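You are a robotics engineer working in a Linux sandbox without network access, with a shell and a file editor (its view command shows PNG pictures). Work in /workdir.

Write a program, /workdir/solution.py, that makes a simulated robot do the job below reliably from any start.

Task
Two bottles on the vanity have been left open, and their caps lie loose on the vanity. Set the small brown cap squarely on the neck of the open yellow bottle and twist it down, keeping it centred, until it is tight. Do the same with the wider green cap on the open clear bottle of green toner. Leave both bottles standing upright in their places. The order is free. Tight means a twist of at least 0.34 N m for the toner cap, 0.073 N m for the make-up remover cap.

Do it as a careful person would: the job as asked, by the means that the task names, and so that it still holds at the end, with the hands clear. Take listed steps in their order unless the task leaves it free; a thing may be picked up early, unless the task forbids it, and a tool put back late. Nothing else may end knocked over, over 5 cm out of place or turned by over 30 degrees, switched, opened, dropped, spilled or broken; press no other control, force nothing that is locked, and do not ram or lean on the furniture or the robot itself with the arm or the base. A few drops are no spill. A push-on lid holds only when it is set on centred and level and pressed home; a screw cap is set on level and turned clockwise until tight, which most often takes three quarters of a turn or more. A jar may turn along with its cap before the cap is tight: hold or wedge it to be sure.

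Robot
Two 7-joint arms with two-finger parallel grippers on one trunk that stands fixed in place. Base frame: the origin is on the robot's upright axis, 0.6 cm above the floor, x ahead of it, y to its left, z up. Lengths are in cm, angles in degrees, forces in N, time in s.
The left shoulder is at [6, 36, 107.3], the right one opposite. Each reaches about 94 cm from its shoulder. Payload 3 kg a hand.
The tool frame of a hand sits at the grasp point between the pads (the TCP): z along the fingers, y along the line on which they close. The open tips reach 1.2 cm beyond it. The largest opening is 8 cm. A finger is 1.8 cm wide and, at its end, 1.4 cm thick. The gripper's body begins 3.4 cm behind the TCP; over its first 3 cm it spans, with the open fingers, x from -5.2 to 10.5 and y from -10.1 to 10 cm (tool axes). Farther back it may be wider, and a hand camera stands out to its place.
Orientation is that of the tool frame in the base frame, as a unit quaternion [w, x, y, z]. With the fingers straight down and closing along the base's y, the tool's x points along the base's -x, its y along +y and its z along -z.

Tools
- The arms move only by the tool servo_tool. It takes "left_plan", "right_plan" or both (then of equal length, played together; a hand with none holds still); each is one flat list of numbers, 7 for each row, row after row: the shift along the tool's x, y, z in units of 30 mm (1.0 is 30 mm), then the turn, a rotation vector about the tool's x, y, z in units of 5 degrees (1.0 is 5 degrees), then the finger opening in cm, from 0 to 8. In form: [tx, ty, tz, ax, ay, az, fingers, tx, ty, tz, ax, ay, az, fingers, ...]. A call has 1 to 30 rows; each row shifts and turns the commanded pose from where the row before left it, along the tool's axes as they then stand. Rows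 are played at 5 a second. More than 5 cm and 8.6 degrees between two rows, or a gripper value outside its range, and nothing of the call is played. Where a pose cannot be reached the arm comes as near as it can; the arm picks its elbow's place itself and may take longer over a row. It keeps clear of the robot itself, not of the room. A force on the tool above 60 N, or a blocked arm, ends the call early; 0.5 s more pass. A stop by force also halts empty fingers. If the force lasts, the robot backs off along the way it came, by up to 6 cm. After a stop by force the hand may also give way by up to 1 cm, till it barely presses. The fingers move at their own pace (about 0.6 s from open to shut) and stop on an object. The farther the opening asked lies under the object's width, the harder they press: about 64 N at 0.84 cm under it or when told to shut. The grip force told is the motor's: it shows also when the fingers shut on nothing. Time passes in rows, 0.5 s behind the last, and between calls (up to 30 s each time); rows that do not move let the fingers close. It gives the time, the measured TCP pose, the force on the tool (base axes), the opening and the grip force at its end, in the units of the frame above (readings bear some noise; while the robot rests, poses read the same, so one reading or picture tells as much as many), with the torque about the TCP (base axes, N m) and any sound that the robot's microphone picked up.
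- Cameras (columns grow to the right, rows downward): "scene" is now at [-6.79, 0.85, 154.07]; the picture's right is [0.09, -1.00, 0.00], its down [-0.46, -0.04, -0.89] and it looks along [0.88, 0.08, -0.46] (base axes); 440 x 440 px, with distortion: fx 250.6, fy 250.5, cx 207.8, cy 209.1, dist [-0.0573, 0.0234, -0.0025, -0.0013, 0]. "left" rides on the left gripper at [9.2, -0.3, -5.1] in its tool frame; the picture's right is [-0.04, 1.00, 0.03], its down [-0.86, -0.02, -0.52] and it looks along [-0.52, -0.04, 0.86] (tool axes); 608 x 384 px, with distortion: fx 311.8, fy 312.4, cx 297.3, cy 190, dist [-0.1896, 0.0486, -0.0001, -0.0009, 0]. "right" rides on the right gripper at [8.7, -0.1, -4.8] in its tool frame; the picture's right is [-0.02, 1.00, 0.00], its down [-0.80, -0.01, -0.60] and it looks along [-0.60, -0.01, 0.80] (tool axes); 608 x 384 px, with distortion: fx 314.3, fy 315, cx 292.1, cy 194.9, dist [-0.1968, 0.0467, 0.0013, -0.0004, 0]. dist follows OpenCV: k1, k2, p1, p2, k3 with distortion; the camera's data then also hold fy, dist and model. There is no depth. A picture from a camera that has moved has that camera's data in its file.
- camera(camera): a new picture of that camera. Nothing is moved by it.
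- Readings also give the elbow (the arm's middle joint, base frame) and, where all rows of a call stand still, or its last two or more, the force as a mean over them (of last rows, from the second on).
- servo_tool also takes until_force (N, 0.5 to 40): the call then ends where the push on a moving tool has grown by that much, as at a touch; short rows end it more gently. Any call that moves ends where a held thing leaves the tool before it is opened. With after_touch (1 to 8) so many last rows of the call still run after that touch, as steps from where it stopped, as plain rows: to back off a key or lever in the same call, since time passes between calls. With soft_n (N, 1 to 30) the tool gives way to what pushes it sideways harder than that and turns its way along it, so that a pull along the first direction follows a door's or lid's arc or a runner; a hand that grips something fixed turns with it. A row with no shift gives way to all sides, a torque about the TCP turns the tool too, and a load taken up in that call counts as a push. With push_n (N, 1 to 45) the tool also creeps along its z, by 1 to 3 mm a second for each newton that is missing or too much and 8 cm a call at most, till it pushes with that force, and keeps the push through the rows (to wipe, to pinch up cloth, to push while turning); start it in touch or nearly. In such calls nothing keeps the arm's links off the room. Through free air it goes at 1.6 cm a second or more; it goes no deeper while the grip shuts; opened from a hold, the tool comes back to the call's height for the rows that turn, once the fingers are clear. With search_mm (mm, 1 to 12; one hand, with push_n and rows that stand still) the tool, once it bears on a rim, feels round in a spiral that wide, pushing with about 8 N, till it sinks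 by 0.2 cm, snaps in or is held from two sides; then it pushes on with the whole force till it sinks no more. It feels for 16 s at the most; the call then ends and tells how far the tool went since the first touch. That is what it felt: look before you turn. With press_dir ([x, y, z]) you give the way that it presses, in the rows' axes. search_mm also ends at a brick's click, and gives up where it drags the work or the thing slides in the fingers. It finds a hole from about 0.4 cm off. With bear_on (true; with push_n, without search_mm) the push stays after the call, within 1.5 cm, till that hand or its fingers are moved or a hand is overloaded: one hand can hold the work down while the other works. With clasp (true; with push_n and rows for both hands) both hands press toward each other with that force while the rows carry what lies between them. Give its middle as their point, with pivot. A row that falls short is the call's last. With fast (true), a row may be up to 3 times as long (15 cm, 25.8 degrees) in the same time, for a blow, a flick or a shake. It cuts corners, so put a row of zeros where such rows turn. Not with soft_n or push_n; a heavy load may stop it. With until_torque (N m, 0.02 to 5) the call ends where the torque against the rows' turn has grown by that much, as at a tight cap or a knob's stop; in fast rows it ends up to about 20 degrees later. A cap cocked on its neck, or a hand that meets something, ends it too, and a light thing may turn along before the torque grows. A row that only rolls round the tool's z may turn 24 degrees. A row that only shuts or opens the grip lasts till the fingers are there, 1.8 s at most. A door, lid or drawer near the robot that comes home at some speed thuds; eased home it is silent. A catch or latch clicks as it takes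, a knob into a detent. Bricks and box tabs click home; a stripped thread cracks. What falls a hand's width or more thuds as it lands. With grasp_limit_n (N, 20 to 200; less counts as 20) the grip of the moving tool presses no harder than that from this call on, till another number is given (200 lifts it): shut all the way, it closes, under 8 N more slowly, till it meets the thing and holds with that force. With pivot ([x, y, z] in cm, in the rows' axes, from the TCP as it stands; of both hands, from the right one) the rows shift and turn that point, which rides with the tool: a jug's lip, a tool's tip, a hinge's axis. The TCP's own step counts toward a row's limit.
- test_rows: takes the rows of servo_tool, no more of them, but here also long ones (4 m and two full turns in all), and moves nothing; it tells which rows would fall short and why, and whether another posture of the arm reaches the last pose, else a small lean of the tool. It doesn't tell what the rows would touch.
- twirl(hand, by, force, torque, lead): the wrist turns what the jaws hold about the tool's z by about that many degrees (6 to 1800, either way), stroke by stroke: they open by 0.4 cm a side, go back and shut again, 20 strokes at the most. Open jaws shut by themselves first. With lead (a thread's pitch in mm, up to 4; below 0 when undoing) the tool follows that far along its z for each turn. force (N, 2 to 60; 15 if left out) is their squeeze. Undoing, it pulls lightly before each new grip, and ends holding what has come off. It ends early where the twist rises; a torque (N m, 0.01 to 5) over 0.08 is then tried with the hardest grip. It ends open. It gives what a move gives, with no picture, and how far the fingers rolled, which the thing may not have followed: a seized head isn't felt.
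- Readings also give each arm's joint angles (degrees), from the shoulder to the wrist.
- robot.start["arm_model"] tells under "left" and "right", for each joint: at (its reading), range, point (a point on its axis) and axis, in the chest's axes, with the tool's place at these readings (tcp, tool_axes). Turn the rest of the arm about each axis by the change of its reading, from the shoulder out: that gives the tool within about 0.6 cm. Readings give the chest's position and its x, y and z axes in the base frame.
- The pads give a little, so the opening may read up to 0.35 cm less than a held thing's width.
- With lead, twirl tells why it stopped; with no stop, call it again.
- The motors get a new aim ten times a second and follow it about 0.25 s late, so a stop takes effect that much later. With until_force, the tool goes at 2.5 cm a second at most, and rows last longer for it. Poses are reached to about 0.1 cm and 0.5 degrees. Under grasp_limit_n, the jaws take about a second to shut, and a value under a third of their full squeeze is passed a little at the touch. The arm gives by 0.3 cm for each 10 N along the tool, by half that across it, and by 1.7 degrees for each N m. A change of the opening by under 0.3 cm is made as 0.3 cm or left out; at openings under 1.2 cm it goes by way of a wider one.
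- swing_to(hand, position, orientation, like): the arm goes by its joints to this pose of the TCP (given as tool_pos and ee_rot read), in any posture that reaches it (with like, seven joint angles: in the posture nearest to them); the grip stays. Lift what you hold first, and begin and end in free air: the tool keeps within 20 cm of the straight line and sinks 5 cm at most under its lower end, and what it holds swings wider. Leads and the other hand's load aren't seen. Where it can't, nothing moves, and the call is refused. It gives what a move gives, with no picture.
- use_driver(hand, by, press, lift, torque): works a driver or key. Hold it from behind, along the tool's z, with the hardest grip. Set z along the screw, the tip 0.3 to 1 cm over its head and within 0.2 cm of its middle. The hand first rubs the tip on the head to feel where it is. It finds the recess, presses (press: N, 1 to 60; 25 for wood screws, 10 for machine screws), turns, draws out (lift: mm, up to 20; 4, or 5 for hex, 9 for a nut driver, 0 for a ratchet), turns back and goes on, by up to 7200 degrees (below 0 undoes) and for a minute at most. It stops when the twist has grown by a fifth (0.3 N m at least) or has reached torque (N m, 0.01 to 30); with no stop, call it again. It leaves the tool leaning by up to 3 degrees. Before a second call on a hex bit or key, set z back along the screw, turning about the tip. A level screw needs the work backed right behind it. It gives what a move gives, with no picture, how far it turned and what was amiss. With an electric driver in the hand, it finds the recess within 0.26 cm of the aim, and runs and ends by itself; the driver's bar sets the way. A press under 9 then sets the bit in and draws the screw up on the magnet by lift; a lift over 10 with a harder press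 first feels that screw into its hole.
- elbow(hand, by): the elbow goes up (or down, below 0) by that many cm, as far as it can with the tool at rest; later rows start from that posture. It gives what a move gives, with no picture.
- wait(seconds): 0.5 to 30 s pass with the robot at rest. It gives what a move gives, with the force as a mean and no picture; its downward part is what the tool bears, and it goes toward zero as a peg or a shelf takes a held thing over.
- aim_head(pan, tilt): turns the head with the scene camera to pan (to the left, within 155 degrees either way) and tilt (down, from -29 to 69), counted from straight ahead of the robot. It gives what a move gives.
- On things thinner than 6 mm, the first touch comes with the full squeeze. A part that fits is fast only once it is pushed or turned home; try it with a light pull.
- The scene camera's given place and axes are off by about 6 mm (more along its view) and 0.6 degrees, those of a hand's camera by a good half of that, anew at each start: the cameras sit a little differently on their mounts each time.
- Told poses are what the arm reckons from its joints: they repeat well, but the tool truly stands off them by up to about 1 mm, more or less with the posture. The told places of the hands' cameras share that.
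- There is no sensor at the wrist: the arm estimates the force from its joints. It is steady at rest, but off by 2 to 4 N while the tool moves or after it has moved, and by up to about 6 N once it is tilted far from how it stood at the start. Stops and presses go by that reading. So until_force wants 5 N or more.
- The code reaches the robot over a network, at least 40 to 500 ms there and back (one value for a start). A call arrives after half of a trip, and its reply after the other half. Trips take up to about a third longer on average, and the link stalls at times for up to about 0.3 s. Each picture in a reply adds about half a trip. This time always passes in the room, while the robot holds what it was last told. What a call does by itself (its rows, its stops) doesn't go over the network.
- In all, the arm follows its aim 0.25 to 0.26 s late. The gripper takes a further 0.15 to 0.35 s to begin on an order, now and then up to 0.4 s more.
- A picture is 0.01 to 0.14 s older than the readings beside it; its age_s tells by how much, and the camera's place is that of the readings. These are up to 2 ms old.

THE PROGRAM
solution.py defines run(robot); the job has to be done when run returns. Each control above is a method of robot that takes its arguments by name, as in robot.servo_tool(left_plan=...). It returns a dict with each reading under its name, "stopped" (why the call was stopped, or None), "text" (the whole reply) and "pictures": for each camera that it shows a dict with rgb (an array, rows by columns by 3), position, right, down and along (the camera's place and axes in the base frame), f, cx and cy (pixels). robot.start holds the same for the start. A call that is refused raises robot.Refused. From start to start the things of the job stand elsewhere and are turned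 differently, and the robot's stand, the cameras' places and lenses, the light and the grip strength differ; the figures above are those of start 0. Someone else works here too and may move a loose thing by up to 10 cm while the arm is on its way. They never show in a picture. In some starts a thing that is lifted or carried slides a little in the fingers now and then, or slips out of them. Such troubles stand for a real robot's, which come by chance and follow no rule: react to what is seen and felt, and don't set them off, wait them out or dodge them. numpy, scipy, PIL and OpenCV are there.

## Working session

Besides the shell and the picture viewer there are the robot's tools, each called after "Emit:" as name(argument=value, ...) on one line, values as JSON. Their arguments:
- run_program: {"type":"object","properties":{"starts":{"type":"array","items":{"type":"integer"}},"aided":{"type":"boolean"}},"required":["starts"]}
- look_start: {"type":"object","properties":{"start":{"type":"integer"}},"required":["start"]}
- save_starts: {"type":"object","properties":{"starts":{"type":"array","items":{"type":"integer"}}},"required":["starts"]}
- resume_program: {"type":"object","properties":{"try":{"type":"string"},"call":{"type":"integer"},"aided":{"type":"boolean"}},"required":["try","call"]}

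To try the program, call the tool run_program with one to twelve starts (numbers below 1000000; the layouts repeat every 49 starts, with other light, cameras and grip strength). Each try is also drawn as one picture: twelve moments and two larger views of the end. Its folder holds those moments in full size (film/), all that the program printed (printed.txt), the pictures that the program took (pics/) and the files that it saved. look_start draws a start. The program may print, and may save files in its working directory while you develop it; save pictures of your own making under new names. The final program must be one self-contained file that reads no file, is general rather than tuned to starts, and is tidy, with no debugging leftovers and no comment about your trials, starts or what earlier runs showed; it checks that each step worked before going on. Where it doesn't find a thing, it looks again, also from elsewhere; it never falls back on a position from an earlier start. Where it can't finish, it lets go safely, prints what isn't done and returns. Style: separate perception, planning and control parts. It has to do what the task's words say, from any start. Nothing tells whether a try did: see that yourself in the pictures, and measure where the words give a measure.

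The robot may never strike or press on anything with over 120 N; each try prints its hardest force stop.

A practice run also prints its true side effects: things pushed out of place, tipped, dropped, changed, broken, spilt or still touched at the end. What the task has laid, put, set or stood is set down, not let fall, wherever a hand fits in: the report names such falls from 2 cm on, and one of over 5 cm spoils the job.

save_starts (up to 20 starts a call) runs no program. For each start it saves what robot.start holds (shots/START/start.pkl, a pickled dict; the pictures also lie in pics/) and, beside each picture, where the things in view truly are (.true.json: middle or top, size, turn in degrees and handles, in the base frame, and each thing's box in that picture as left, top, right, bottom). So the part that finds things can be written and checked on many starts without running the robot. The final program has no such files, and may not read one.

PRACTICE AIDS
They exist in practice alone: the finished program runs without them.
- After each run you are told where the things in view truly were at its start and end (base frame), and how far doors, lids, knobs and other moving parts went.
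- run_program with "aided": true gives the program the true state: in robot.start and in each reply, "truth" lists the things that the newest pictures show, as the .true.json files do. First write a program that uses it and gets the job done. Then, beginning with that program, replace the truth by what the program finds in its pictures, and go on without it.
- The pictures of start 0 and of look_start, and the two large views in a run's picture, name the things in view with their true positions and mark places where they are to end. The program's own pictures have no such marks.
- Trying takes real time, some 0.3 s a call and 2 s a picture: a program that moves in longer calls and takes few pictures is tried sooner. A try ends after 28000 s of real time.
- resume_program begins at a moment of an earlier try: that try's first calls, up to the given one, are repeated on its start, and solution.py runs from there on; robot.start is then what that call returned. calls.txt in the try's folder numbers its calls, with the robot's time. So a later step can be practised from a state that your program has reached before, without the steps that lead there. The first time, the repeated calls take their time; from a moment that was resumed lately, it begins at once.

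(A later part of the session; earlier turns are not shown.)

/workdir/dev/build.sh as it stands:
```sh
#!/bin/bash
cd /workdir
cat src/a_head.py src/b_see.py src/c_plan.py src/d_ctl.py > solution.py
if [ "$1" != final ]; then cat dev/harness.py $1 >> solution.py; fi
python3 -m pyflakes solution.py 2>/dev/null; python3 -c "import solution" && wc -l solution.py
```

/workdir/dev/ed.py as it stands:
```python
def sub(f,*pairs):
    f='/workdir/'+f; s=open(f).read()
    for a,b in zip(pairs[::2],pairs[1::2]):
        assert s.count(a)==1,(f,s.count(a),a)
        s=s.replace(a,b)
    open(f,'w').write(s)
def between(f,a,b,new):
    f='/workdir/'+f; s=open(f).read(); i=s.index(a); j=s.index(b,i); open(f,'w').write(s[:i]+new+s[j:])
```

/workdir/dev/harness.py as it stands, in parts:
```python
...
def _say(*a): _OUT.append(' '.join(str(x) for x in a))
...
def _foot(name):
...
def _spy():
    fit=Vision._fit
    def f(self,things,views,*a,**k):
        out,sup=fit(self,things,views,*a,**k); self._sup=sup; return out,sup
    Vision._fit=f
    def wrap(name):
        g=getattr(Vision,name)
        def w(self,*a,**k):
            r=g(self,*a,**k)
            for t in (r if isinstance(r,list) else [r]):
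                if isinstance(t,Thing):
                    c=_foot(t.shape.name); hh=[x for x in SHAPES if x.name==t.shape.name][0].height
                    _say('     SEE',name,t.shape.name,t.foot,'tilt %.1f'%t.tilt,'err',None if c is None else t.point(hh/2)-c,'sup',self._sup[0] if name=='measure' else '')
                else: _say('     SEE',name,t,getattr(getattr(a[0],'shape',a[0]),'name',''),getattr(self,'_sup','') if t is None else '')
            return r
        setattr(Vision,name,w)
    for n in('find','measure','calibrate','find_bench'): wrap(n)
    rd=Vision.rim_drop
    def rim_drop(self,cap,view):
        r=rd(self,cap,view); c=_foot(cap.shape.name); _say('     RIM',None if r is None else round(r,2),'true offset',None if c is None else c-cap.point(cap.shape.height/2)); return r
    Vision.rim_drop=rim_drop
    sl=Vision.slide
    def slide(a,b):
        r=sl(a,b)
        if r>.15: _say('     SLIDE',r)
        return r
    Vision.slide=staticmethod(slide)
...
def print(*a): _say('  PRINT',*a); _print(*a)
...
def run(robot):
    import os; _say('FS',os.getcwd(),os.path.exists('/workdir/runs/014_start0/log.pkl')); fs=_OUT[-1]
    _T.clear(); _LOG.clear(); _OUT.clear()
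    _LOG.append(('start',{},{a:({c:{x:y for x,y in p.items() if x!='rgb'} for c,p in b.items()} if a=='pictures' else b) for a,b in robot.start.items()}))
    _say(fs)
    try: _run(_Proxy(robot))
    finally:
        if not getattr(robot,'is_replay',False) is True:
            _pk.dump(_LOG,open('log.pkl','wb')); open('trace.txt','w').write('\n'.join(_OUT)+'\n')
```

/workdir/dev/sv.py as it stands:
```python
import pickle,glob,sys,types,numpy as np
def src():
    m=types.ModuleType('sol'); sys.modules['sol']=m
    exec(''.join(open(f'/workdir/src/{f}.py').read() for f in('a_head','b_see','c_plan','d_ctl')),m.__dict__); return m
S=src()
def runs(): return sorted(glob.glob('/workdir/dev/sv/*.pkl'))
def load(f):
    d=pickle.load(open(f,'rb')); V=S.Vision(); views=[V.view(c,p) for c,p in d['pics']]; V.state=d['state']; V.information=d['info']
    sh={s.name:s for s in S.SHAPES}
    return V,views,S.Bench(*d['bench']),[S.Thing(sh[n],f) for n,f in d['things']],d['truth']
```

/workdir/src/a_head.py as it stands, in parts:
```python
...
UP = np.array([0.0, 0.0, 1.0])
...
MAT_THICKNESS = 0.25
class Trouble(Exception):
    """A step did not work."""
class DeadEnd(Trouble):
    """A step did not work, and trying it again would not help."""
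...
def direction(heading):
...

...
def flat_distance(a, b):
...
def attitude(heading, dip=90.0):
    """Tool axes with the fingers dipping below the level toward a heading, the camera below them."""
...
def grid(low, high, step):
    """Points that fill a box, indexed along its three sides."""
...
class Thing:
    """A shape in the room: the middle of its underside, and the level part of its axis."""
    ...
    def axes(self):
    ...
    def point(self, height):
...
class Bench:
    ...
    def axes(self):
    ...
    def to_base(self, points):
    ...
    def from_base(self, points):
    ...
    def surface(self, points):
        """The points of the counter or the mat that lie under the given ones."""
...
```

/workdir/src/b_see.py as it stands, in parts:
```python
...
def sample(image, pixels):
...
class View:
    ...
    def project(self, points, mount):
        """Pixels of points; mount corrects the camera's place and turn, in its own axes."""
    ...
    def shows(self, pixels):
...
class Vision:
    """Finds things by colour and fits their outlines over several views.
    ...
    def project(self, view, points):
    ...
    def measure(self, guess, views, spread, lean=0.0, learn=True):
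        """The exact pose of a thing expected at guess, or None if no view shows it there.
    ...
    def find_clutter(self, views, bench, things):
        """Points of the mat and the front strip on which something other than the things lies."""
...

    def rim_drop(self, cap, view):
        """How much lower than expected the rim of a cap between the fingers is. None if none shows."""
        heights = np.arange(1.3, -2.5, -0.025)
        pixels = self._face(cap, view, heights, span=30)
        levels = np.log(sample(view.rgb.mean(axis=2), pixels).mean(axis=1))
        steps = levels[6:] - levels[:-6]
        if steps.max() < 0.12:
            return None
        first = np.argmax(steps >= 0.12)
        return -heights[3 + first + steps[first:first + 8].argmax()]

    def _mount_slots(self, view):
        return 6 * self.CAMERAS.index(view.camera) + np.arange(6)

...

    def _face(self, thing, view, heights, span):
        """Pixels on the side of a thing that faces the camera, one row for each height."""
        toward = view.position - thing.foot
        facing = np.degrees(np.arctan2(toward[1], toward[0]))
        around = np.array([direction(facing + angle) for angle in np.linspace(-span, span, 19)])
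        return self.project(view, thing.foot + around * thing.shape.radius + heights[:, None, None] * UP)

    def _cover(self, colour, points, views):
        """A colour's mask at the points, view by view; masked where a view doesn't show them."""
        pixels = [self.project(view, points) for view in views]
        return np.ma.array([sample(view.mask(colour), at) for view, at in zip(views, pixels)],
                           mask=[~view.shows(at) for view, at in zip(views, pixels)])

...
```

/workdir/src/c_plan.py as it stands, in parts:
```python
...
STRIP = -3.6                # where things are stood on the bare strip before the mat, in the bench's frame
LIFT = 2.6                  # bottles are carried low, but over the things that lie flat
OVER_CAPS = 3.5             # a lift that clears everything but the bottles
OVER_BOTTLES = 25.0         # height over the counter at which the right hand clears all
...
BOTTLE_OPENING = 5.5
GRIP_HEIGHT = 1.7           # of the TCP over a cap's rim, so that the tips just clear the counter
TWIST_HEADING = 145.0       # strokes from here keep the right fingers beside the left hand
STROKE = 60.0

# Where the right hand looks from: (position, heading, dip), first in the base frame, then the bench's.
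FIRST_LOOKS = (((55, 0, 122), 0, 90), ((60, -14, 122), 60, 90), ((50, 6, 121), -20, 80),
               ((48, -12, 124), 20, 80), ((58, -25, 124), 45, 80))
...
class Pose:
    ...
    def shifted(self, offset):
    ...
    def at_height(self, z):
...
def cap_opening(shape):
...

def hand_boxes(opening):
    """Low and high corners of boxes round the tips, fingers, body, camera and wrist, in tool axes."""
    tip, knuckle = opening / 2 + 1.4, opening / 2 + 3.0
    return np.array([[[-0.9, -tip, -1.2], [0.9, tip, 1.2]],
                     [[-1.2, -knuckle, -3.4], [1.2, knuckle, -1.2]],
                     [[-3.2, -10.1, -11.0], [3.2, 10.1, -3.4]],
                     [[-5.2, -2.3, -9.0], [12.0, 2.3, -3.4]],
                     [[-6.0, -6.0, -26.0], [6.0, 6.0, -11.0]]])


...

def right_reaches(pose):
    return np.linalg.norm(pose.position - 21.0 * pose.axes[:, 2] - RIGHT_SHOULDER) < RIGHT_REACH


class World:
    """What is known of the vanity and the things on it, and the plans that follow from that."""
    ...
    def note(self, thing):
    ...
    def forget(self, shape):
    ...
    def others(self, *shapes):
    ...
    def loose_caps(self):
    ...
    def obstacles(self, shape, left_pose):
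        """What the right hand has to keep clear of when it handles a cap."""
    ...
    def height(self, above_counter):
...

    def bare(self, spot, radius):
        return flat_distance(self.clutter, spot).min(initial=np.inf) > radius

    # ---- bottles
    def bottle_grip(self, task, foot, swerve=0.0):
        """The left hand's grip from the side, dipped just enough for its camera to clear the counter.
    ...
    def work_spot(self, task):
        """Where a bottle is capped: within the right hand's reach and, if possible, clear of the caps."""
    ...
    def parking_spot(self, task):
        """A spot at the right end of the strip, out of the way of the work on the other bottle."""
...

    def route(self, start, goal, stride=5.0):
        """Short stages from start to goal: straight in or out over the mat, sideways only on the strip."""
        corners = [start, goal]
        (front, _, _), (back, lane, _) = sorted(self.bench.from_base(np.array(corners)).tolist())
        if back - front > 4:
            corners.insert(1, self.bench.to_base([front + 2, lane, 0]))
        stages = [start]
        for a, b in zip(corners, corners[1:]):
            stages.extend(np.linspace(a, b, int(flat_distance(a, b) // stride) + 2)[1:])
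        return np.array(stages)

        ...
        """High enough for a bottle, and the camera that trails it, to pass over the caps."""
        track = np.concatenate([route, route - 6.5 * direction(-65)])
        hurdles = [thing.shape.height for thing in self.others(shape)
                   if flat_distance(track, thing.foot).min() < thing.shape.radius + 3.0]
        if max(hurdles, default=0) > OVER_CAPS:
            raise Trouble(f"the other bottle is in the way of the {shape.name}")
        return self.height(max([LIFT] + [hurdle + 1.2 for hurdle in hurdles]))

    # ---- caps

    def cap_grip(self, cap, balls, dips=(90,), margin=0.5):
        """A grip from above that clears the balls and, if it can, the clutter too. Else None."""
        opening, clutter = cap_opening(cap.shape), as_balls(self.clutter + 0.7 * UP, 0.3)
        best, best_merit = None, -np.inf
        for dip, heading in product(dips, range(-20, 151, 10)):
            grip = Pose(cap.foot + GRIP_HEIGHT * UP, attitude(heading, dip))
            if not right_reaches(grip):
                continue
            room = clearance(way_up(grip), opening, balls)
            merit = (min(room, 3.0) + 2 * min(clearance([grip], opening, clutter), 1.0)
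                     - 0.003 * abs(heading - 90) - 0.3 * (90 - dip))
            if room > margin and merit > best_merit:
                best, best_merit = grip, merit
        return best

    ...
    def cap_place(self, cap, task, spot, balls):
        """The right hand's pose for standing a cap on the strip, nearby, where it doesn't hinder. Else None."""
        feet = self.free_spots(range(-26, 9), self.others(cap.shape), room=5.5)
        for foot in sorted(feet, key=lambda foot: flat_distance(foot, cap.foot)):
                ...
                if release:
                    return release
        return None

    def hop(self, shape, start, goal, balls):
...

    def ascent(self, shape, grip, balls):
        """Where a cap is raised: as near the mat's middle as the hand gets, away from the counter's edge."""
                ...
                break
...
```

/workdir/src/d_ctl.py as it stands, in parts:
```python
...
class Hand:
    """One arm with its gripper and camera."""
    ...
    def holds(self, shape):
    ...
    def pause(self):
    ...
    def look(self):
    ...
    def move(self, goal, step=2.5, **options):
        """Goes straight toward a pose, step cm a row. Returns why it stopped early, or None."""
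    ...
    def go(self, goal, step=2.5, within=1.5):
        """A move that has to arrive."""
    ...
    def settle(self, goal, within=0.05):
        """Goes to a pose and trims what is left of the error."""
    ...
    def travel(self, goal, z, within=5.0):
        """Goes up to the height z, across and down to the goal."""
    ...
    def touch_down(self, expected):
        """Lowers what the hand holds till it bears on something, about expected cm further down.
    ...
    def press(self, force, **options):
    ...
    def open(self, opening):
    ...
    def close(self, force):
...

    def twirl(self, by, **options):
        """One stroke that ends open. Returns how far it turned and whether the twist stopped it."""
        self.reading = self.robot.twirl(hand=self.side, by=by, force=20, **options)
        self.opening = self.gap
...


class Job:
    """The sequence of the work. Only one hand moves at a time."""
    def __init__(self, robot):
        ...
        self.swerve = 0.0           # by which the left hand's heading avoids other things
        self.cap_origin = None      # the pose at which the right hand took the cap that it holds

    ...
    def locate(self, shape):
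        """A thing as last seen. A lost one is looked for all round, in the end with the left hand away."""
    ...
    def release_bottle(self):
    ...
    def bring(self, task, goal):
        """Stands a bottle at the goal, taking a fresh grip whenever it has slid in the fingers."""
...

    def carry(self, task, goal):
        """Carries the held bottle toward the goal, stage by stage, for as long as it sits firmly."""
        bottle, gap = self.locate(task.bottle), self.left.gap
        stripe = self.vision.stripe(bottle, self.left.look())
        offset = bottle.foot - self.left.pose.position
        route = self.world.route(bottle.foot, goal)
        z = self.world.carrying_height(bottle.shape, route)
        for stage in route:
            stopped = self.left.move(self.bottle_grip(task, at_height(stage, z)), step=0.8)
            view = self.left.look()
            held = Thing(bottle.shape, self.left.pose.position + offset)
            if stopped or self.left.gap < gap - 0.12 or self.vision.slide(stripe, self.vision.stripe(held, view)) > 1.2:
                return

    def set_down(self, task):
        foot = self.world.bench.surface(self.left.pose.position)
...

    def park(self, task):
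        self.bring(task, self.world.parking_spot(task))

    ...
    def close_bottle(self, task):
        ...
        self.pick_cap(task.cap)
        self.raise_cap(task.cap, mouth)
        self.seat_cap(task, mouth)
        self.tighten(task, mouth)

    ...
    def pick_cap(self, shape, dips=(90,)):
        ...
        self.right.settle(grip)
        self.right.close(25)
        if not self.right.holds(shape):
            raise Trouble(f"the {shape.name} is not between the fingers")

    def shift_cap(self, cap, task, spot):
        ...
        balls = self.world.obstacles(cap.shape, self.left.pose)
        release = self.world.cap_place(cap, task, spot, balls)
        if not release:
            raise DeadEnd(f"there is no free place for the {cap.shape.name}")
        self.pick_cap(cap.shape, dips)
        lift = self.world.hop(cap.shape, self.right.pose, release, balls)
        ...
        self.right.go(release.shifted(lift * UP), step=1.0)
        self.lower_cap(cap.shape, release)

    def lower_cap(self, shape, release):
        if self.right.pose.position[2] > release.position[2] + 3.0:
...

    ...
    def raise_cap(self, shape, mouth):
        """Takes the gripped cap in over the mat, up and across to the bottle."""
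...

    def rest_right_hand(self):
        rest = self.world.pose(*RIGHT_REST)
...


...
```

```bash
cd /workdir/dev; grep -h "'strokes': [2-9]" ../runs/01[45]_*/trace.txt | grep -v STOP | cut -c1-170 | head; cat > e2.py <<'E'
from ed import *
P='src/c_plan.py'
sub(P,'''LIFT = 2.6                  # bottles are carried low, but over the things that lie flat
''','''LIFT = 0.5                  # a bottle is carried low, so that it can't fall far ...
CLIMB = 0.03                # ... on a slightly rising way, so that it isn't dragged if it has slid down
OVER_CLUTTER = 2.6          # a lift that clears the things that lie flat
''','GRIP_HEIGHT = 1.7  ','GRIP_HEIGHT = 1.45 ',
'''    def bare(self, spot, radius):
        return flat_distance(self.clutter, spot).min(initial=np.inf) > radius
''','''    def bare(self, spots, radius):
        return flat_distance(self.clutter[:, None], np.atleast_2d(spots)).min(initial=np.inf) > radius
''',
'''def right_reaches(pose):''','''def track(corners):
    return np.concatenate([np.linspace(a, b, 30) for a, b in zip(corners, corners[1:])])


def right_reaches(pose):''',
'''            grip = Pose(cap.foot + GRIP_HEIGHT * UP, attitude(heading, dip))
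''','''            tips = cap.foot + grid(*hand_boxes(opening)[0], 1.8).reshape(-1, 3) @ attitude(heading).T
            step = self.bench.surface(tips)[:, 2].max() - self.bench.surface(cap.foot)[2]
            grip = Pose(cap.foot + (GRIP_HEIGHT + step) * UP, attitude(heading, dip))
''','''                     - 0.003 * abs(heading - 90) - 0.3 * (90 - dip))''','''                     - step - 0.003 * abs(heading - 90) - 0.3 * (90 - dip))''',
'''        """The right hand's pose for standing a cap on the strip, nearby, where it doesn't hinder. Else None."""''',
'''        """Where a cap can stand on the strip, nearby, without hindering, and the right hand's pose there."""''',
'''                    return release
        return None
''','''                    return placed, release
        raise DeadEnd(f"there is no free place for the {cap.shape.name}")
''')
between(P,'    def route(','    # ---- caps','''    def hurdle(self, shape, corners):
        """The lift with which a bottle, and the camera that trails it, clear what is on their way."""
        feet = track(corners)
        swept = np.concatenate([feet, feet - 6.5 * direction(-65)])
        lifts = [thing.shape.height + 1.2 for thing in self.others(shape)
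                 if flat_distance(swept, thing.foot).min() < thing.shape.radius + 3.0]
        return max(lifts + [LIFT if self.bare(feet, shape.radius + 0.5) else OVER_CLUTTER])

    def route(self, bottle, goal):
        """The places that a bottle's foot passes: sideways on the strip, in or out along the clearest lane."""
        ends = self.bench.from_base(np.array([bottle.foot, goal])).tolist()
        front, back = sorted(ends)
        ways = [self.bench.to_base([front, [front[0], lane, 0], [max(back[0] - 2, front[0]), lane, 0], back])
                for lane in back[1] + np.array([0, 1, 2, 3, 4, 6, -2, -4, -6])]
        way = min(ways, key=lambda way: (self.hurdle(bottle.shape, way), not self.bare(track(way[1:3]), 5.0)))
        if self.hurdle(bottle.shape, way) > bottle.shape.height / 2:
            raise Trouble(f"the other bottle is in the way of the {bottle.shape.name}")
        way = way if ends[0] == front else way[::-1]
        places, z = [], bottle.foot[2] + LIFT
        for a, b in zip(way, way[1:]):
            onto_mat = self.bench.from_base(a)[0] < 0 < self.bench.from_base(b)[0]
            z = max(z + onto_mat * (MAT_THICKNESS + 0.2), self.height(self.hurdle(bottle.shape, [a, b])))
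            places += [at_height(a, z), at_height(b, z + CLIMB * flat_distance(a, b))]
            z = places[-1][2]
        return [a for a, b in zip(places, places[1:]) if np.linalg.norm(b - a) > 0.3] + places[-1:]

    def off_edge(self, foot):
        """The shift toward the strip that keeps a bottle from standing half on the mat."""
        inward = self.bench.from_base(foot)[0]
        return (STRIP - inward) * (STRIP < inward < 1.5) * self.bench.axes[0]

''')
s=open('/workdir/'+P).read(); open('/workdir/'+P,'w').write(s[:s.index('    def ascent(')]+'\n')
sub(P,'''def hand_boxes(opening):''','''def twist_grip(task, mouth, turned, heading=TWIST_HEADING):
    """The grip on a cap that has been turned so far down its thread."""
    depth = task.seat + PITCH * np.clip(turned, 0, 270) / 360
    return Pose(mouth + (task.cap.height - 0.6 - depth) * UP, attitude(heading))


def hand_boxes(opening):''','''STROKE = 60.0
''','''STROKE = 60.0
PITCH = 0.4                 # by which a cap sinks in a full turn
LEAST_TURN = 180.0          # a cap that stops sooner is cocked, not tight
''')
C='src/d_ctl.py'
between(C,'    def carry(','    def park(','''    def carry(self, task, goal):
        """Carries the held bottle toward the goal, for as long as it sits firmly and meets nothing."""
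        gap = self.left.gap
        for foot in self.world.route(self.locate(task.bottle), goal):
            if self.left.move(self.bottle_grip(task, foot), step=0.5, until_force=7) or self.left.gap < gap - 0.12:
                self.left.move(self.left.pose.shifted(self.world.off_edge(self.left.pose.position)), step=0.5)
                return

    def set_down(self, task):
        foot = self.world.bench.surface(self.left.pose.position)
        self.left.touch_down(self.left.pose.position[2] - foot[2] - task.waist)
        self.world.note(Thing(self.locate(task.bottle).shape, foot))
        self.release_bottle()

''')
sub(C,'''    def twirl(self, by, **options):
        """One stroke that ends open. Returns how far it turned and whether the twist stopped it."""
        self.reading = self.robot.twirl(hand=self.side, by=by, force=20, **options)''','''    def twirl(self, by, torque):
        """One stroke along a thread; it ends open. Returns how far it turned and whether the twist stopped it."""
        self.reading = self.robot.twirl(hand=self.side, by=by, force=20, torque=torque, lead=10 * PITCH)''',
'''        self.cap_origin = None      # the pose at which the right hand took the cap that it holds''',
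'''        self.cap_origin = None      # where the cap in the right hand stood, and the hand's pose there''',
'''        self.right.close(25)
        if not''','''        self.right.close(25)
        self.cap_origin = cap, grip
        if not''',
'''        release = self.world.cap_place(cap, task, spot, balls)
        if not release:
            raise DeadEnd(f"there is no free place for the {cap.shape.name}")
''','''        placed, release = self.world.cap_place(cap, task, spot, balls)
''','self.lower_cap(cap.shape, release)','self.lower_cap(placed, release)','self.raise_cap(task.cap, mouth)\n        ','')
between(C,'    def lower_cap(','    def rest_right_hand(','''    def lower_cap(self, cap, release):
        if self.right.pose.position[2] > release.position[2] + 3.0:
            self.right.go(release.shifted(2.8 * UP), step=1.5)
        self.right.touch_down(self.right.pose.position[2] - release.position[2])
        self.right.open(cap_opening(cap.shape))
        self.right.go(release.shifted(7.0 * UP), step=1.0)
        seen = self.vision.measure(cap, [self.right.look()], (0.3, 0.3, 0.05), learn=False)
        if not seen:
            raise Trouble(f"the {cap.shape.name} is not seen where it was put down")
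        self.world.note(seen)

    def put_cap_down(self, task):
        """Empties the right hand after a setback."""
        self.right.pause()
        if self.right.holds(task.cap):
            cap, grip = self.cap_origin
            self.right.travel(grip.shifted(OVER_CAPS * UP), self.world.height(OVER_BOTTLES - 2))
            self.lower_cap(cap, grip)
        elif self.right.opening == 0:
            self.right.open(cap_opening(task.cap))

    def rim_offset(self, shape):
        """From the TCP to the middle of the held cap's rim, as the hand's camera sees it."""
        view, pose = self.right.look(), self.right.pose
        if not self.right.holds(shape):
            raise Trouble(f"the {shape.name} has slipped out")
        cap = self.vision.held_cap(Thing(shape, pose.position - GRIP_HEIGHT * UP), view)
        if not cap:
            raise Trouble(f"the {shape.name} cannot be made out between the fingers")
        return pose.axes @ ((cap.foot - pose.position) @ pose.axes * [1, 0, 1])

    def seat_cap(self, task, mouth):
        """Brings the gripped cap over the neck, lowers it and checks that it has sunk onto the thread."""
        over = Pose(mouth, attitude(TWIST_HEADING))
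        self.right.travel(over.shifted((GRIP_HEIGHT + 2.8) * UP), self.world.height(OVER_BOTTLES - 3.5))
        offset = self.rim_offset(task.cap)
        self.right.settle(over.shifted(0.5 * UP - offset))
        self.right.touch_down(0.5 + task.seat)
        self.right.press(6)
        if mouth[2] - (self.right.pose.position + offset)[2] < task.seat - 0.5:
            self.right.press(8, search_mm=4)
        offset = self.rim_offset(task.cap)
        rim = self.right.pose.position + offset
        if mouth[2] - rim[2] < task.seat - 0.5 or flat_distance(rim, mouth) > 0.7:
            raise Trouble(f"the {task.cap.name} did not sink over the neck")
        if np.linalg.norm(offset) > GRIP_HEIGHT + 0.5:
            self.right.open(cap_opening(task.cap))

    def tighten(self, task, mouth):
        """Twists the seated cap stroke by stroke, each from over the neck's middle, till it is tight."""
        turned, stopped = 0.0, False
        while not stopped and turned < 900:
            if self.right.opening:
                self.right.settle(twist_grip(task, mouth, turned), within=0.08)
            rolled, stopped = self.right.twirl(STROKE, task.torque)
            turned += rolled
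        self.right.look()
        if turned < LEAST_TURN or not stopped:
            raise DeadEnd(f"the {task.cap.name} does not run down its thread")
        self.world.note(replace(self.locate(task.bottle), shape=task.capped))
        self.tight.add(task.bottle.name)

''')
between('src/b_see.py','    def rim_drop(','    def _mount_slots(','''    def held_cap(self, cap, view):
        """Where a cap that is expected between the fingers really is, by its rim. None if no rim shows."""
        facing = np.degrees(np.arctan2(*(view.position - cap.foot)[1::-1]))
        arc = cap.foot + cap.shape.radius * np.array([direction(facing + a) for a in np.linspace(-30, 30, 19)])
        heights = np.arange(1.3, -2.7, -0.025)
        pixels = self.project(view, arc + heights[:, None, None] * UP)
        levels = np.log(sample(view.rgb.mean(axis=2), pixels).mean(axis=1))
        steps = levels[6:] - levels[:-6]
        if steps.max() < 0.12:
            return None
        first = np.argmax(steps >= 0.12)
        drop = -heights[3 + first + steps[first:first + 8].argmax()]
        cap = Thing(cap.shape, cap.foot - drop * UP)
        slid = self.measure(cap, [view], (0.7, 0.7, 0.7), learn=False) if drop > 0.5 else None
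        return slid or cap

''')
between('src/b_see.py','    def _face(','    def _cover(','')
between('dev/harness.py','    rd=Vision.rim_drop','_spy()\n_print','''    rd=Vision.held_cap
    def held_cap(self,cap,view):
        r=rd(self,cap,view); c=_foot(cap.shape.name); _say('     RIM',r and round((cap.foot-r.foot)[2],2),'true offset',None if c is None else c-cap.point(cap.shape.height/2),'seen',r and r.foot-cap.foot); return r
    Vision.held_cap=held_cap
''')
E
python3 e2.py; ./build.sh; python3 - <<'E'
import pickle
L=pickle.load(open('/workdir/runs/015_start84/log.pkl','rb'))
for i in (109,112,124): print(L[i][0],{k:v for k,v in L[i][1].items() if 'plan' not in k},'\n',L[i][2]['text'][:200],'...',L[i][2]['text'][-420:],'\n',L[i][2]['stopped'])
E
```

```text
162 251.7 close_bottle/tighten R [ 63.13   8.28 101.62] F [-0.8 -1.1 -0.3] g 5.99 {'by': 60.0} {'fingers rolled': 60.0, 'strokes': 2} 
326 507.7 close_bottle/tighten R [ 63.08   8.29 100.8 ] F [-2.5 -2.3  0.5] g 3.85 {'by': 60.0} {'fingers rolled': 60.0, 'strokes': 2} 
1297 solution.py
servo_tool {'push_n': 8, 'search_mm': 4} 
 t: 147.2
left_tool_pos: [57.46, 1.3, 96.58]
left_ee_rot: [0.54, 0.41, 0.649, -0.346]
left_wrist_force: [-1.3, 0.8, 1.2]
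left_mean force: [-2.2, 0.86, 1.72]
left_wrist_torque: [0.25, 0.2, 0.12]
left_fi ... ight_elbow: [22.9, -28.99, 134.39]
right joints allow a turn about the tool's z of: [230.0, -130.0]
the right tool went since the first touch: [0.11, -0.16, -2.35]
chest position: [0.0, -0.02, 107.32]
chest axes: [[1.0, 0.0, 0.0], [0.0, 1.0, 0.0], [0.0, 0.0, 1.0]]
head pan, tilt: [-10.1, 39.7]
stopped in row 5 (right hand): it sank and bears again, or is held from two sides; the commanded pose is now the measured one 
 stopped in row 5 (right hand): it sank and bears again, or is held from two sides; the commanded pose is now the measured one
twirl {'hand': 'right', 'by': 60.0, 'force': 20, 'torque': 0.55, 'lead': 4} 
 t: 154.6
left_tool_pos: [57.49, 1.31, 96.58]
left_ee_rot: [0.541, 0.41, 0.648, -0.346]
left_wrist_force: [-3.9, 1.1, 2.2]
left_mean force: [-3.13, 1.27, 2.17]
left_wrist_torque: [0.31, 0.33, 0.16]
lef ... ght_wrist_force: [0.4, 0.6, 0.2]
right_mean force: [-0.23, 0.71, 0.33]
right_wrist_torque: [0.0, 0.09, 0.09]
right_finger_gap: 6.04
right_finger_force: 0.0
right_joint angles: [16.7, 19.5, 21.2, 102.3, -7.9, 60.1, -44.4]
right_elbow: [22.22, -27.99, 134.49]
chest position: [0.0, -0.02, 107.32]
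chest axes: [[1.0, 0.0, 0.0], [0.0, 1.0, 0.0], [0.0, 0.0, 1.0]]
head pan, tilt: [-10.1, 39.7]
fingers rolled: 60.0
strokes: 1 
 None
twirl {'hand': 'right', 'by': 60.0, 'force': 20, 'torque': 0.55, 'lead': 4} 
 t: 204.4
left_tool_pos: [57.5, 1.3, 96.58]
left_ee_rot: [0.541, 0.41, 0.647, -0.347]
left_wrist_force: [-3.0, 0.1, 3.0]
left_mean force: [-3.14, -0.02, 2.98]
left_wrist_torque: [0.12, 0.17, 0.16]
left ...  -0.02]
right_wrist_torque: [-0.12, 0.24, 0.16]
right_finger_gap: 5.97
right_finger_force: 0.2
right_joint angles: [10.5, 19.8, 28.2, 102.9, -10.5, 59.8, -93.9]
right_elbow: [22.49, -29.0, 134.59]
chest position: [0.0, -0.02, 107.32]
chest axes: [[1.0, 0.0, 0.0], [0.0, 1.0, 0.0], [0.0, 0.0, 1.0]]
head pan, tilt: [-10.1, 39.7]
fingers rolled: 36.0
strokes: 2
stopped: the twist at the wrist rose to the torque asked for 
 the twist at the wrist rose to the torque asked for
```

```bash
cd /workdir/dev; f=$(grep -l "^326 507.7" ../runs/01[45]_*/trace.txt); echo $f; grep "fingers rolled" $f | cut -c1-160
cat > x_a.py <<'E'

# ---------------- experiment: dragging, cocked caps, fresh grip before the first stroke
_run2=run
def run(robot):
    import os
    global LIFT, CLIMB
    n=int(os.getcwd().split('start')[-1])
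    if n in (1,2,4,5):
        dz,climb,edge={1:(-0.05,0,True),2:(0.08,0,True),4:(-0.05,.03,True),5:(0.1,0,False)}[n]
        route=World.route
        def r(self,bottle,goal):
            out=[]; d=0; P=route(self,bottle,goal)
            z=max(self.bench.surface(p)[2] for p in P) if edge else self.bench.surface(P[0])[2]
            for a,b in zip(P[:1]+P,P):
                d+=flat_distance(a,b); out.append(at_height(b,z+dz+climb*d))
            return out
        World.route=r
        World.parking_spot=lambda self,task:self.bench.to_base([STRIP,-21,0])
        carry=Job.carry
        def c(self,task,goal):
            World.route=route if abs(self.world.bench.from_base(goal)[1]-self.world.bench.from_base(self.left.pose.position)[1])>15 else r
            carry(self,task,goal); self.right.look()
        Job.carry=c
        Job.close_bottle=lambda self,task:self.bring(task,self.world.bench.to_base([STRIP,11,0]))
    if n in (6,7,8,9):
        tilt={6:4,7:7,8:10,9:14}[n]
        def seat(self,task,mouth):
            over=Pose(mouth,attitude(TWIST_HEADING,90-tilt))
            self.right.travel(over.shifted((GRIP_HEIGHT+2.8)*UP),self.world.height(OVER_BOTTLES-3.5))
            self.right.settle(over.shifted(0.7*UP-(GRIP_HEIGHT-.5*task.seat)*over.axes[:,2]+.5*task.seat*UP))
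            self.right.touch_down(0.7+task.seat); self.right.press(6); self.right.look(); _say('   MOUTH',mouth,'depth',mouth[2]-self.right.pose.position[2]+GRIP_HEIGHT)
            if mouth[2]-self.right.pose.position[2]+GRIP_HEIGHT<task.seat-.5: self.right.press(8,search_mm=4); self.right.look()
        Job.seat_cap=seat
        tw=Hand.twirl
        def t(self,*a):
            r=tw(self,*a); self.look(); return r
        Hand.twirl=t
    if n in (10,11):
        sc=Job.seat_cap
        def seat(self,task,mouth):
            sc(self,task,mouth); self.right.open(cap_opening(task.cap)); self.right.look()
        Job.seat_cap=seat
    _run2(robot)
E
./build.sh dev/x_a.py
cat > t15.py <<'E'
from sv import *
import time
np.set_printoptions(suppress=True,precision=1,linewidth=200)
for f in runs():
    V,views,B,things,truth=load(f); W=S.World(11.4); W.bench=B; [W.note(t) for t in things]; W.clutter=V.find_clutter(views,B,things)
    t0=time.time(); T,Y=S.TASKS; spot=W.work_spot(T); t1=time.time()-t0
    gs=[W.cap_grip(c,W.obstacles(c.shape,S.LEFT_REST)) for c in W.loose_caps()]
    print(f[-12:-4],'%.1fs'%t1,[g and (round(np.degrees(np.arctan2(-g.axes[1,0],-g.axes[0,0]))),round(g.position[2]-c.foot[2],2)) for g,c in zip(gs,W.loose_caps())],*B.from_base(np.array(W.route(W.things[T.bottle.name],spot))))
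    home=W.things[T.bottle.name].foot; W.forget(S.GREEN_CAP); W.note(S.Thing(T.capped,W.parking_spot(T))); y=W.things[Y.bottle.name]
    print('      Y out',*B.from_base(np.array(W.route(y,spot))),' in',*B.from_base(np.array(W.route(S.Thing(Y.bottle,spot),y.foot))),' T in',*B.from_base(np.array(W.route(W.things[T.bottle.name],home))))
E
python3 t15.py
```

```text
../runs/014_start26/trace.txt
148 197.7 close_bottle/tighten R [ 63.16   8.31 101.14] F [-1.  0.  1.] g 6.03 {'by': 60.0} {'fingers rolled': 60.0, 'strokes': 1} 
151 208.3 close_bottle/tighten R [ 63.16   8.28 101.78] F [-0.9 -0.5 -0.8] g 6.07 {'by': 60.0} {'fingers rolled': 60.0, 'strokes': 1} 
154 219.2 close_bottle/tighten R [ 63.16   8.28 101.71] F [-1.6 -0.8 -1. ] g 6.03 {'by': 60.0} {'fingers rolled': 60.0, 'strokes': 1} 
157 229.8 close_bottle/tighten R [ 63.13   8.25 101.62] F [-0.9  0.2 -0.3] g 6.03 {'by': 60.0} {'fingers rolled': 60.0, 'strokes': 1} 
162 251.7 close_bottle/tighten R [ 63.13   8.28 101.62] F [-0.8 -1.1 -0.3] g 5.99 {'by': 60.0} {'fingers rolled': 60.0, 'strokes': 2} 
165 269.0 close_bottle/tighten R [ 63.2    8.24 101.66] F [-2.5 -0.3 -0.7] g 6.03 {'by': 60.0} {'fingers rolled': 12.0, 'strokes': 2} STOP the twist at the wris
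302 444.1 close_bottle/tighten R [ 63.06   8.32 100.77] F [-1.2 -1.2  0.7] g 3.89 {'by': 60.0} {'fingers rolled': 60.0, 'strokes': 1} 
309 459.0 close_bottle/tighten R [ 63.14   8.28 100.95] F [-2.9 -0.9 -0.7] g 3.89 {'by': 60.0} {'fingers rolled': 60.0, 'strokes': 1} 
318 475.6 close_bottle/tighten R [ 63.11   8.33 100.83] F [-1.3 -1.2 -0.8] g 3.89 {'by': 60.0} {'fingers rolled': 60.0, 'strokes': 1} 
323 488.4 close_bottle/tighten R [ 63.1    8.3  100.74] F [-1.8 -0.8  0.7] g 3.89 {'by': 60.0} {'fingers rolled': 60.0, 'strokes': 1} 
326 507.7 close_bottle/tighten R [ 63.08   8.29 100.8 ] F [-2.5 -2.3  0.5] g 3.85 {'by': 60.0} {'fingers rolled': 60.0, 'strokes': 2} 
329 524.0 close_bottle/tighten R [ 63.09   8.34 100.77] F [-2.2 -0.7 -0.8] g 3.89 {'by': 60.0} {'fingers rolled': 8.0, 'strokes': 2} STOP the twist at the wrist
1340 solution.py
_start16 0.0s [(90, np.float64(1.45)), (90, np.float64(1.45))] [ 9.4 11.1  0.7] [ 7.4 11.1  0.8] [-3.6 11.   1.1]
      Y out [17.7  8.4  0.7] [15.7 10.4  0.8] [-3.6 10.4  1.4] [-3.6 11.   1.4]  in [-3.6 11.   0.5] [-3.6 10.4  0.5] [-3.6 10.4  1. ] [15.7 10.4  1.5] [17.7  8.4  1.6]  T in [ -3.6 -21.    0.5] [-3.6 11.1  1.5] [-3.6 11.1  1.9] [ 7.4 11.1  2.2] [ 9.4 11.1  2.3]
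_start20 0.4s [(140, np.float64(1.45)), (90, np.float64(1.45))] [ 8.6 13.6  0.7] [ 6.6 13.6  0.7] [-3.6 13.6  1. ] [-3.6 11.   1.1]
      Y out [20.5 10.4  0.7] [18.5 11.4  0.8] [-3.6 11.4  1.5] [-3.6 11.   1.5]  in [-3.6 11.   0.5] [-3.6 11.4  0.5] [-3.6 11.4  1. ] [18.5 11.4  1.6] [20.5 10.4  1.7]  T in [ -3.6 -21.    0.5] [-3.6 13.6  1.5] [-3.6 13.6  2. ] [ 6.6 13.6  2.3] [ 8.6 13.6  2.4]
_start24 0.0s [(90, np.float64(1.45)), (90, np.float64(1.45))] [ 6.3 10.3  0.7] [ 4.3 10.3  0.7] [-3.6 10.3  1. ] [-3.6 11.   1. ]
      Y out [20.3  7.4  0.8] [18.3  9.4  0.9] [-3.6  9.4  1.5] [-3.6 11.   1.6]  in [-3.6 11.   0.5] [-3.6  9.4  0.5] [-3.6  9.4  1. ] [18.3  9.4  1.7] [20.3  7.4  1.7]  T in [ -3.6 -21.    0.5] [-3.6 10.3  1.4] [-3.6 10.3  1.9] [ 4.3 10.3  2.1] [ 6.3 10.3  2.2]
_start29 0.3s [(60, np.float64(1.45)), (90, np.float64(1.45))] [ 5.7 11.1  0.7] [ 3.7 11.1  0.8] [-3.6 11.   1. ]
      Y out [16.5  9.5  0.7] [14.5  9.5  0.8] [-3.6  9.5  1.3] [-3.6 11.   1.4]  in [-3.6 11.   0.5] [-3.6  9.5  0.5] [-3.6  9.5  1. ] [14.5  9.5  1.5] [16.5  9.5  1.6]  T in [ -3.6 -21.    0.5] [-3.6 11.1  1.5] [-3.6 11.1  1.9] [ 3.7 11.1  2.1] [ 5.7 11.1  2.2]
5_start3 0.3s [(90, np.float64(1.45)), (100, np.float64(1.45))] [11.2 12.   0.7] [ 9.2 12.   0.8] [-3.6 12.   1.2] [-3.6 11.   1.2]
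      Y out [22.  10.2  0.7] [20.  10.2  0.8] [-3.6 10.2  1.5] [-3.6 11.   1.5]  in [-3.6 11.   0.5] [-3.6 10.2  0.5] [-3.6 10.2  1. ] [20.  10.2  1.7] [22.  10.2  1.7]  T in [ -3.6 -22.    0.5] [-3.6 12.   1.5] [-3.6 12.   2. ] [ 9.2 12.   2.4] [11.2 12.   2.4]
_start31 0.0s [(90, np.float64(1.45)), (90, np.float64(1.45))] [ 5.2 11.3  0.7] [ 3.2 11.3  0.8] [-3.6 11.   1. ]
      Y out [21.6  9.7  0.8] [19.6 10.7  0.9] [-3.6 10.7  1.6] [-3.6 11.   1.6]  in [-3.6 11.   0.5] [-3.6 10.7  0.5] [-3.6 10.7  1. ] [19.6 10.7  1.7] [21.6  9.7  1.7]  T in [ -3.6 -21.    0.5] [-3.6 11.3  1.5] [-3.6 11.3  1.9] [ 3.2 11.3  2.1] [ 5.2 11.3  2.2]
_start53 0.2s [(90, np.float64(1.7)), (90, np.float64(1.45))] [8.2 9.3 0.7] [6.2 9.3 0.8] [-3.6  9.3  1.1] [-3.6  8.   1.1]
      Y out [15.9  6.3  0.8] [13.9  8.3  0.9] [-3.6  8.   1.5]  in [-3.6  8.3  0.5] [-3.6  8.3  1. ] [13.9  8.3  1.5] [15.9  6.3  1.6]  T in [ -3.6 -22.    0.5] [-3.6  9.3  1.4] [-3.6  9.3  1.9] [6.2 9.3 2.2] [8.2 9.3 2.2]
_start62 0.0s [(80, np.float64(1.7)), (90, np.float64(1.45))] [ 4.  10.7  0.8] [ 2.  10.7  0.8] [-3.6 11.   1. ]
      Y out [17.  11.4  0.8] [15.  11.4  0.9] [-3.6 11.4  1.4] [-3.6 11.   1.4]  in [-3.6 11.   0.5] [-3.6 11.4  0.5] [-3.6 11.4  1. ] [15.  11.4  1.5] [17.  11.4  1.6]  T in [ -3.6 -21.    0.5] [-3.6 10.7  1.5] [-3.6 10.7  1.9] [ 2.  10.7  2.1] [ 4.  10.7  2.1]
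_start72 0.0s [(90, np.float64(1.45)), (90, np.float64(1.45))] [ 8.1 11.2  0.7] [ 6.1 11.2  0.7] [-3.6 11.2  1. ] [-3.6 10.   1.1]
      Y out [22.2  7.3  0.9] [20.2  9.3  0.9] [-3.6  9.3  1.7] [-3.6 10.   1.7]  in [-3.6 10.   0.5] [-3.6  9.3  0.5] [-3.6  9.3  1. ] [20.2  9.3  1.7] [22.2  7.3  1.8]  T in [ -3.6 -22.    0.5] [-3.6 11.2  1.5] [-3.6 11.2  1.9] [ 6.1 11.2  2.2] [ 8.1 11.2  2.3]
_start77 0.1s [(90, np.float64(1.7)), (90, np.float64(1.45))] [ 5.3 13.2  0.7] [ 3.3 13.2  0.7] [-3.6 13.2  0.9] [-3.6  6.   1.1]
      Y out [17.1 13.3  0.7] [15.1 13.3  0.8] [-3.6 13.3  1.4] [-3.6  6.   1.6]  in [-3.6  6.   0.5] [-3.6 13.3  0.7] [-3.6 13.3  1.2] [15.1 13.3  1.7] [17.1 13.3  1.8]  T in [ -3.6 -21.    0.5] [-3.6 13.2  1.5] [-3.6 13.2  2. ] [ 3.3 13.2  2.2] [ 5.3 13.2  2.2]
_start79 0.0s [(90, np.float64(1.45)), (90, np.float64(1.45))] [ 9.5 10.1  0.7] [ 7.5 10.1  0.8] [-3.6 10.1  1.1] [-3.6 10.1  4.2] [-3.6  3.   4.4]
      Y out [20.7  9.   0.8] [18.7 10.   0.9] [-3.6 10.   1.5] [-3.6  3.   1.7]  in [-3.6  3.   0.5] [-3.6 10.   0.7] [-3.6 10.   1.2] [18.7 10.   1.8] [20.7  9.   1.9]  T in [ -3.6 -22.    0.5] [-3.6 10.1  1.5] [-3.6 10.1  1.9] [ 7.5 10.1  2.2] [ 9.5 10.1  2.3]
_start84 0.0s [(80, np.float64(1.45)), (90, np.float64(1.45))] [8.9 9.8 0.7] [6.9 9.8 0.7] [-3.6  9.8  1.1] [-3.6 11.   1.1]
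      Y out [18.5 10.9  0.7] [16.5 10.9  0.8] [-3.6 11.   1.4]  in [-3.6 10.9  0.5] [-3.6 10.9  1. ] [16.5 10.9  1.6] [18.5 10.9  1.6]  T in [ -3.6 -21.    0.5] [-3.6  9.8  1.4] [-3.6  9.8  1.9] [6.9 9.8 2.2] [8.9 9.8 2.2]
```

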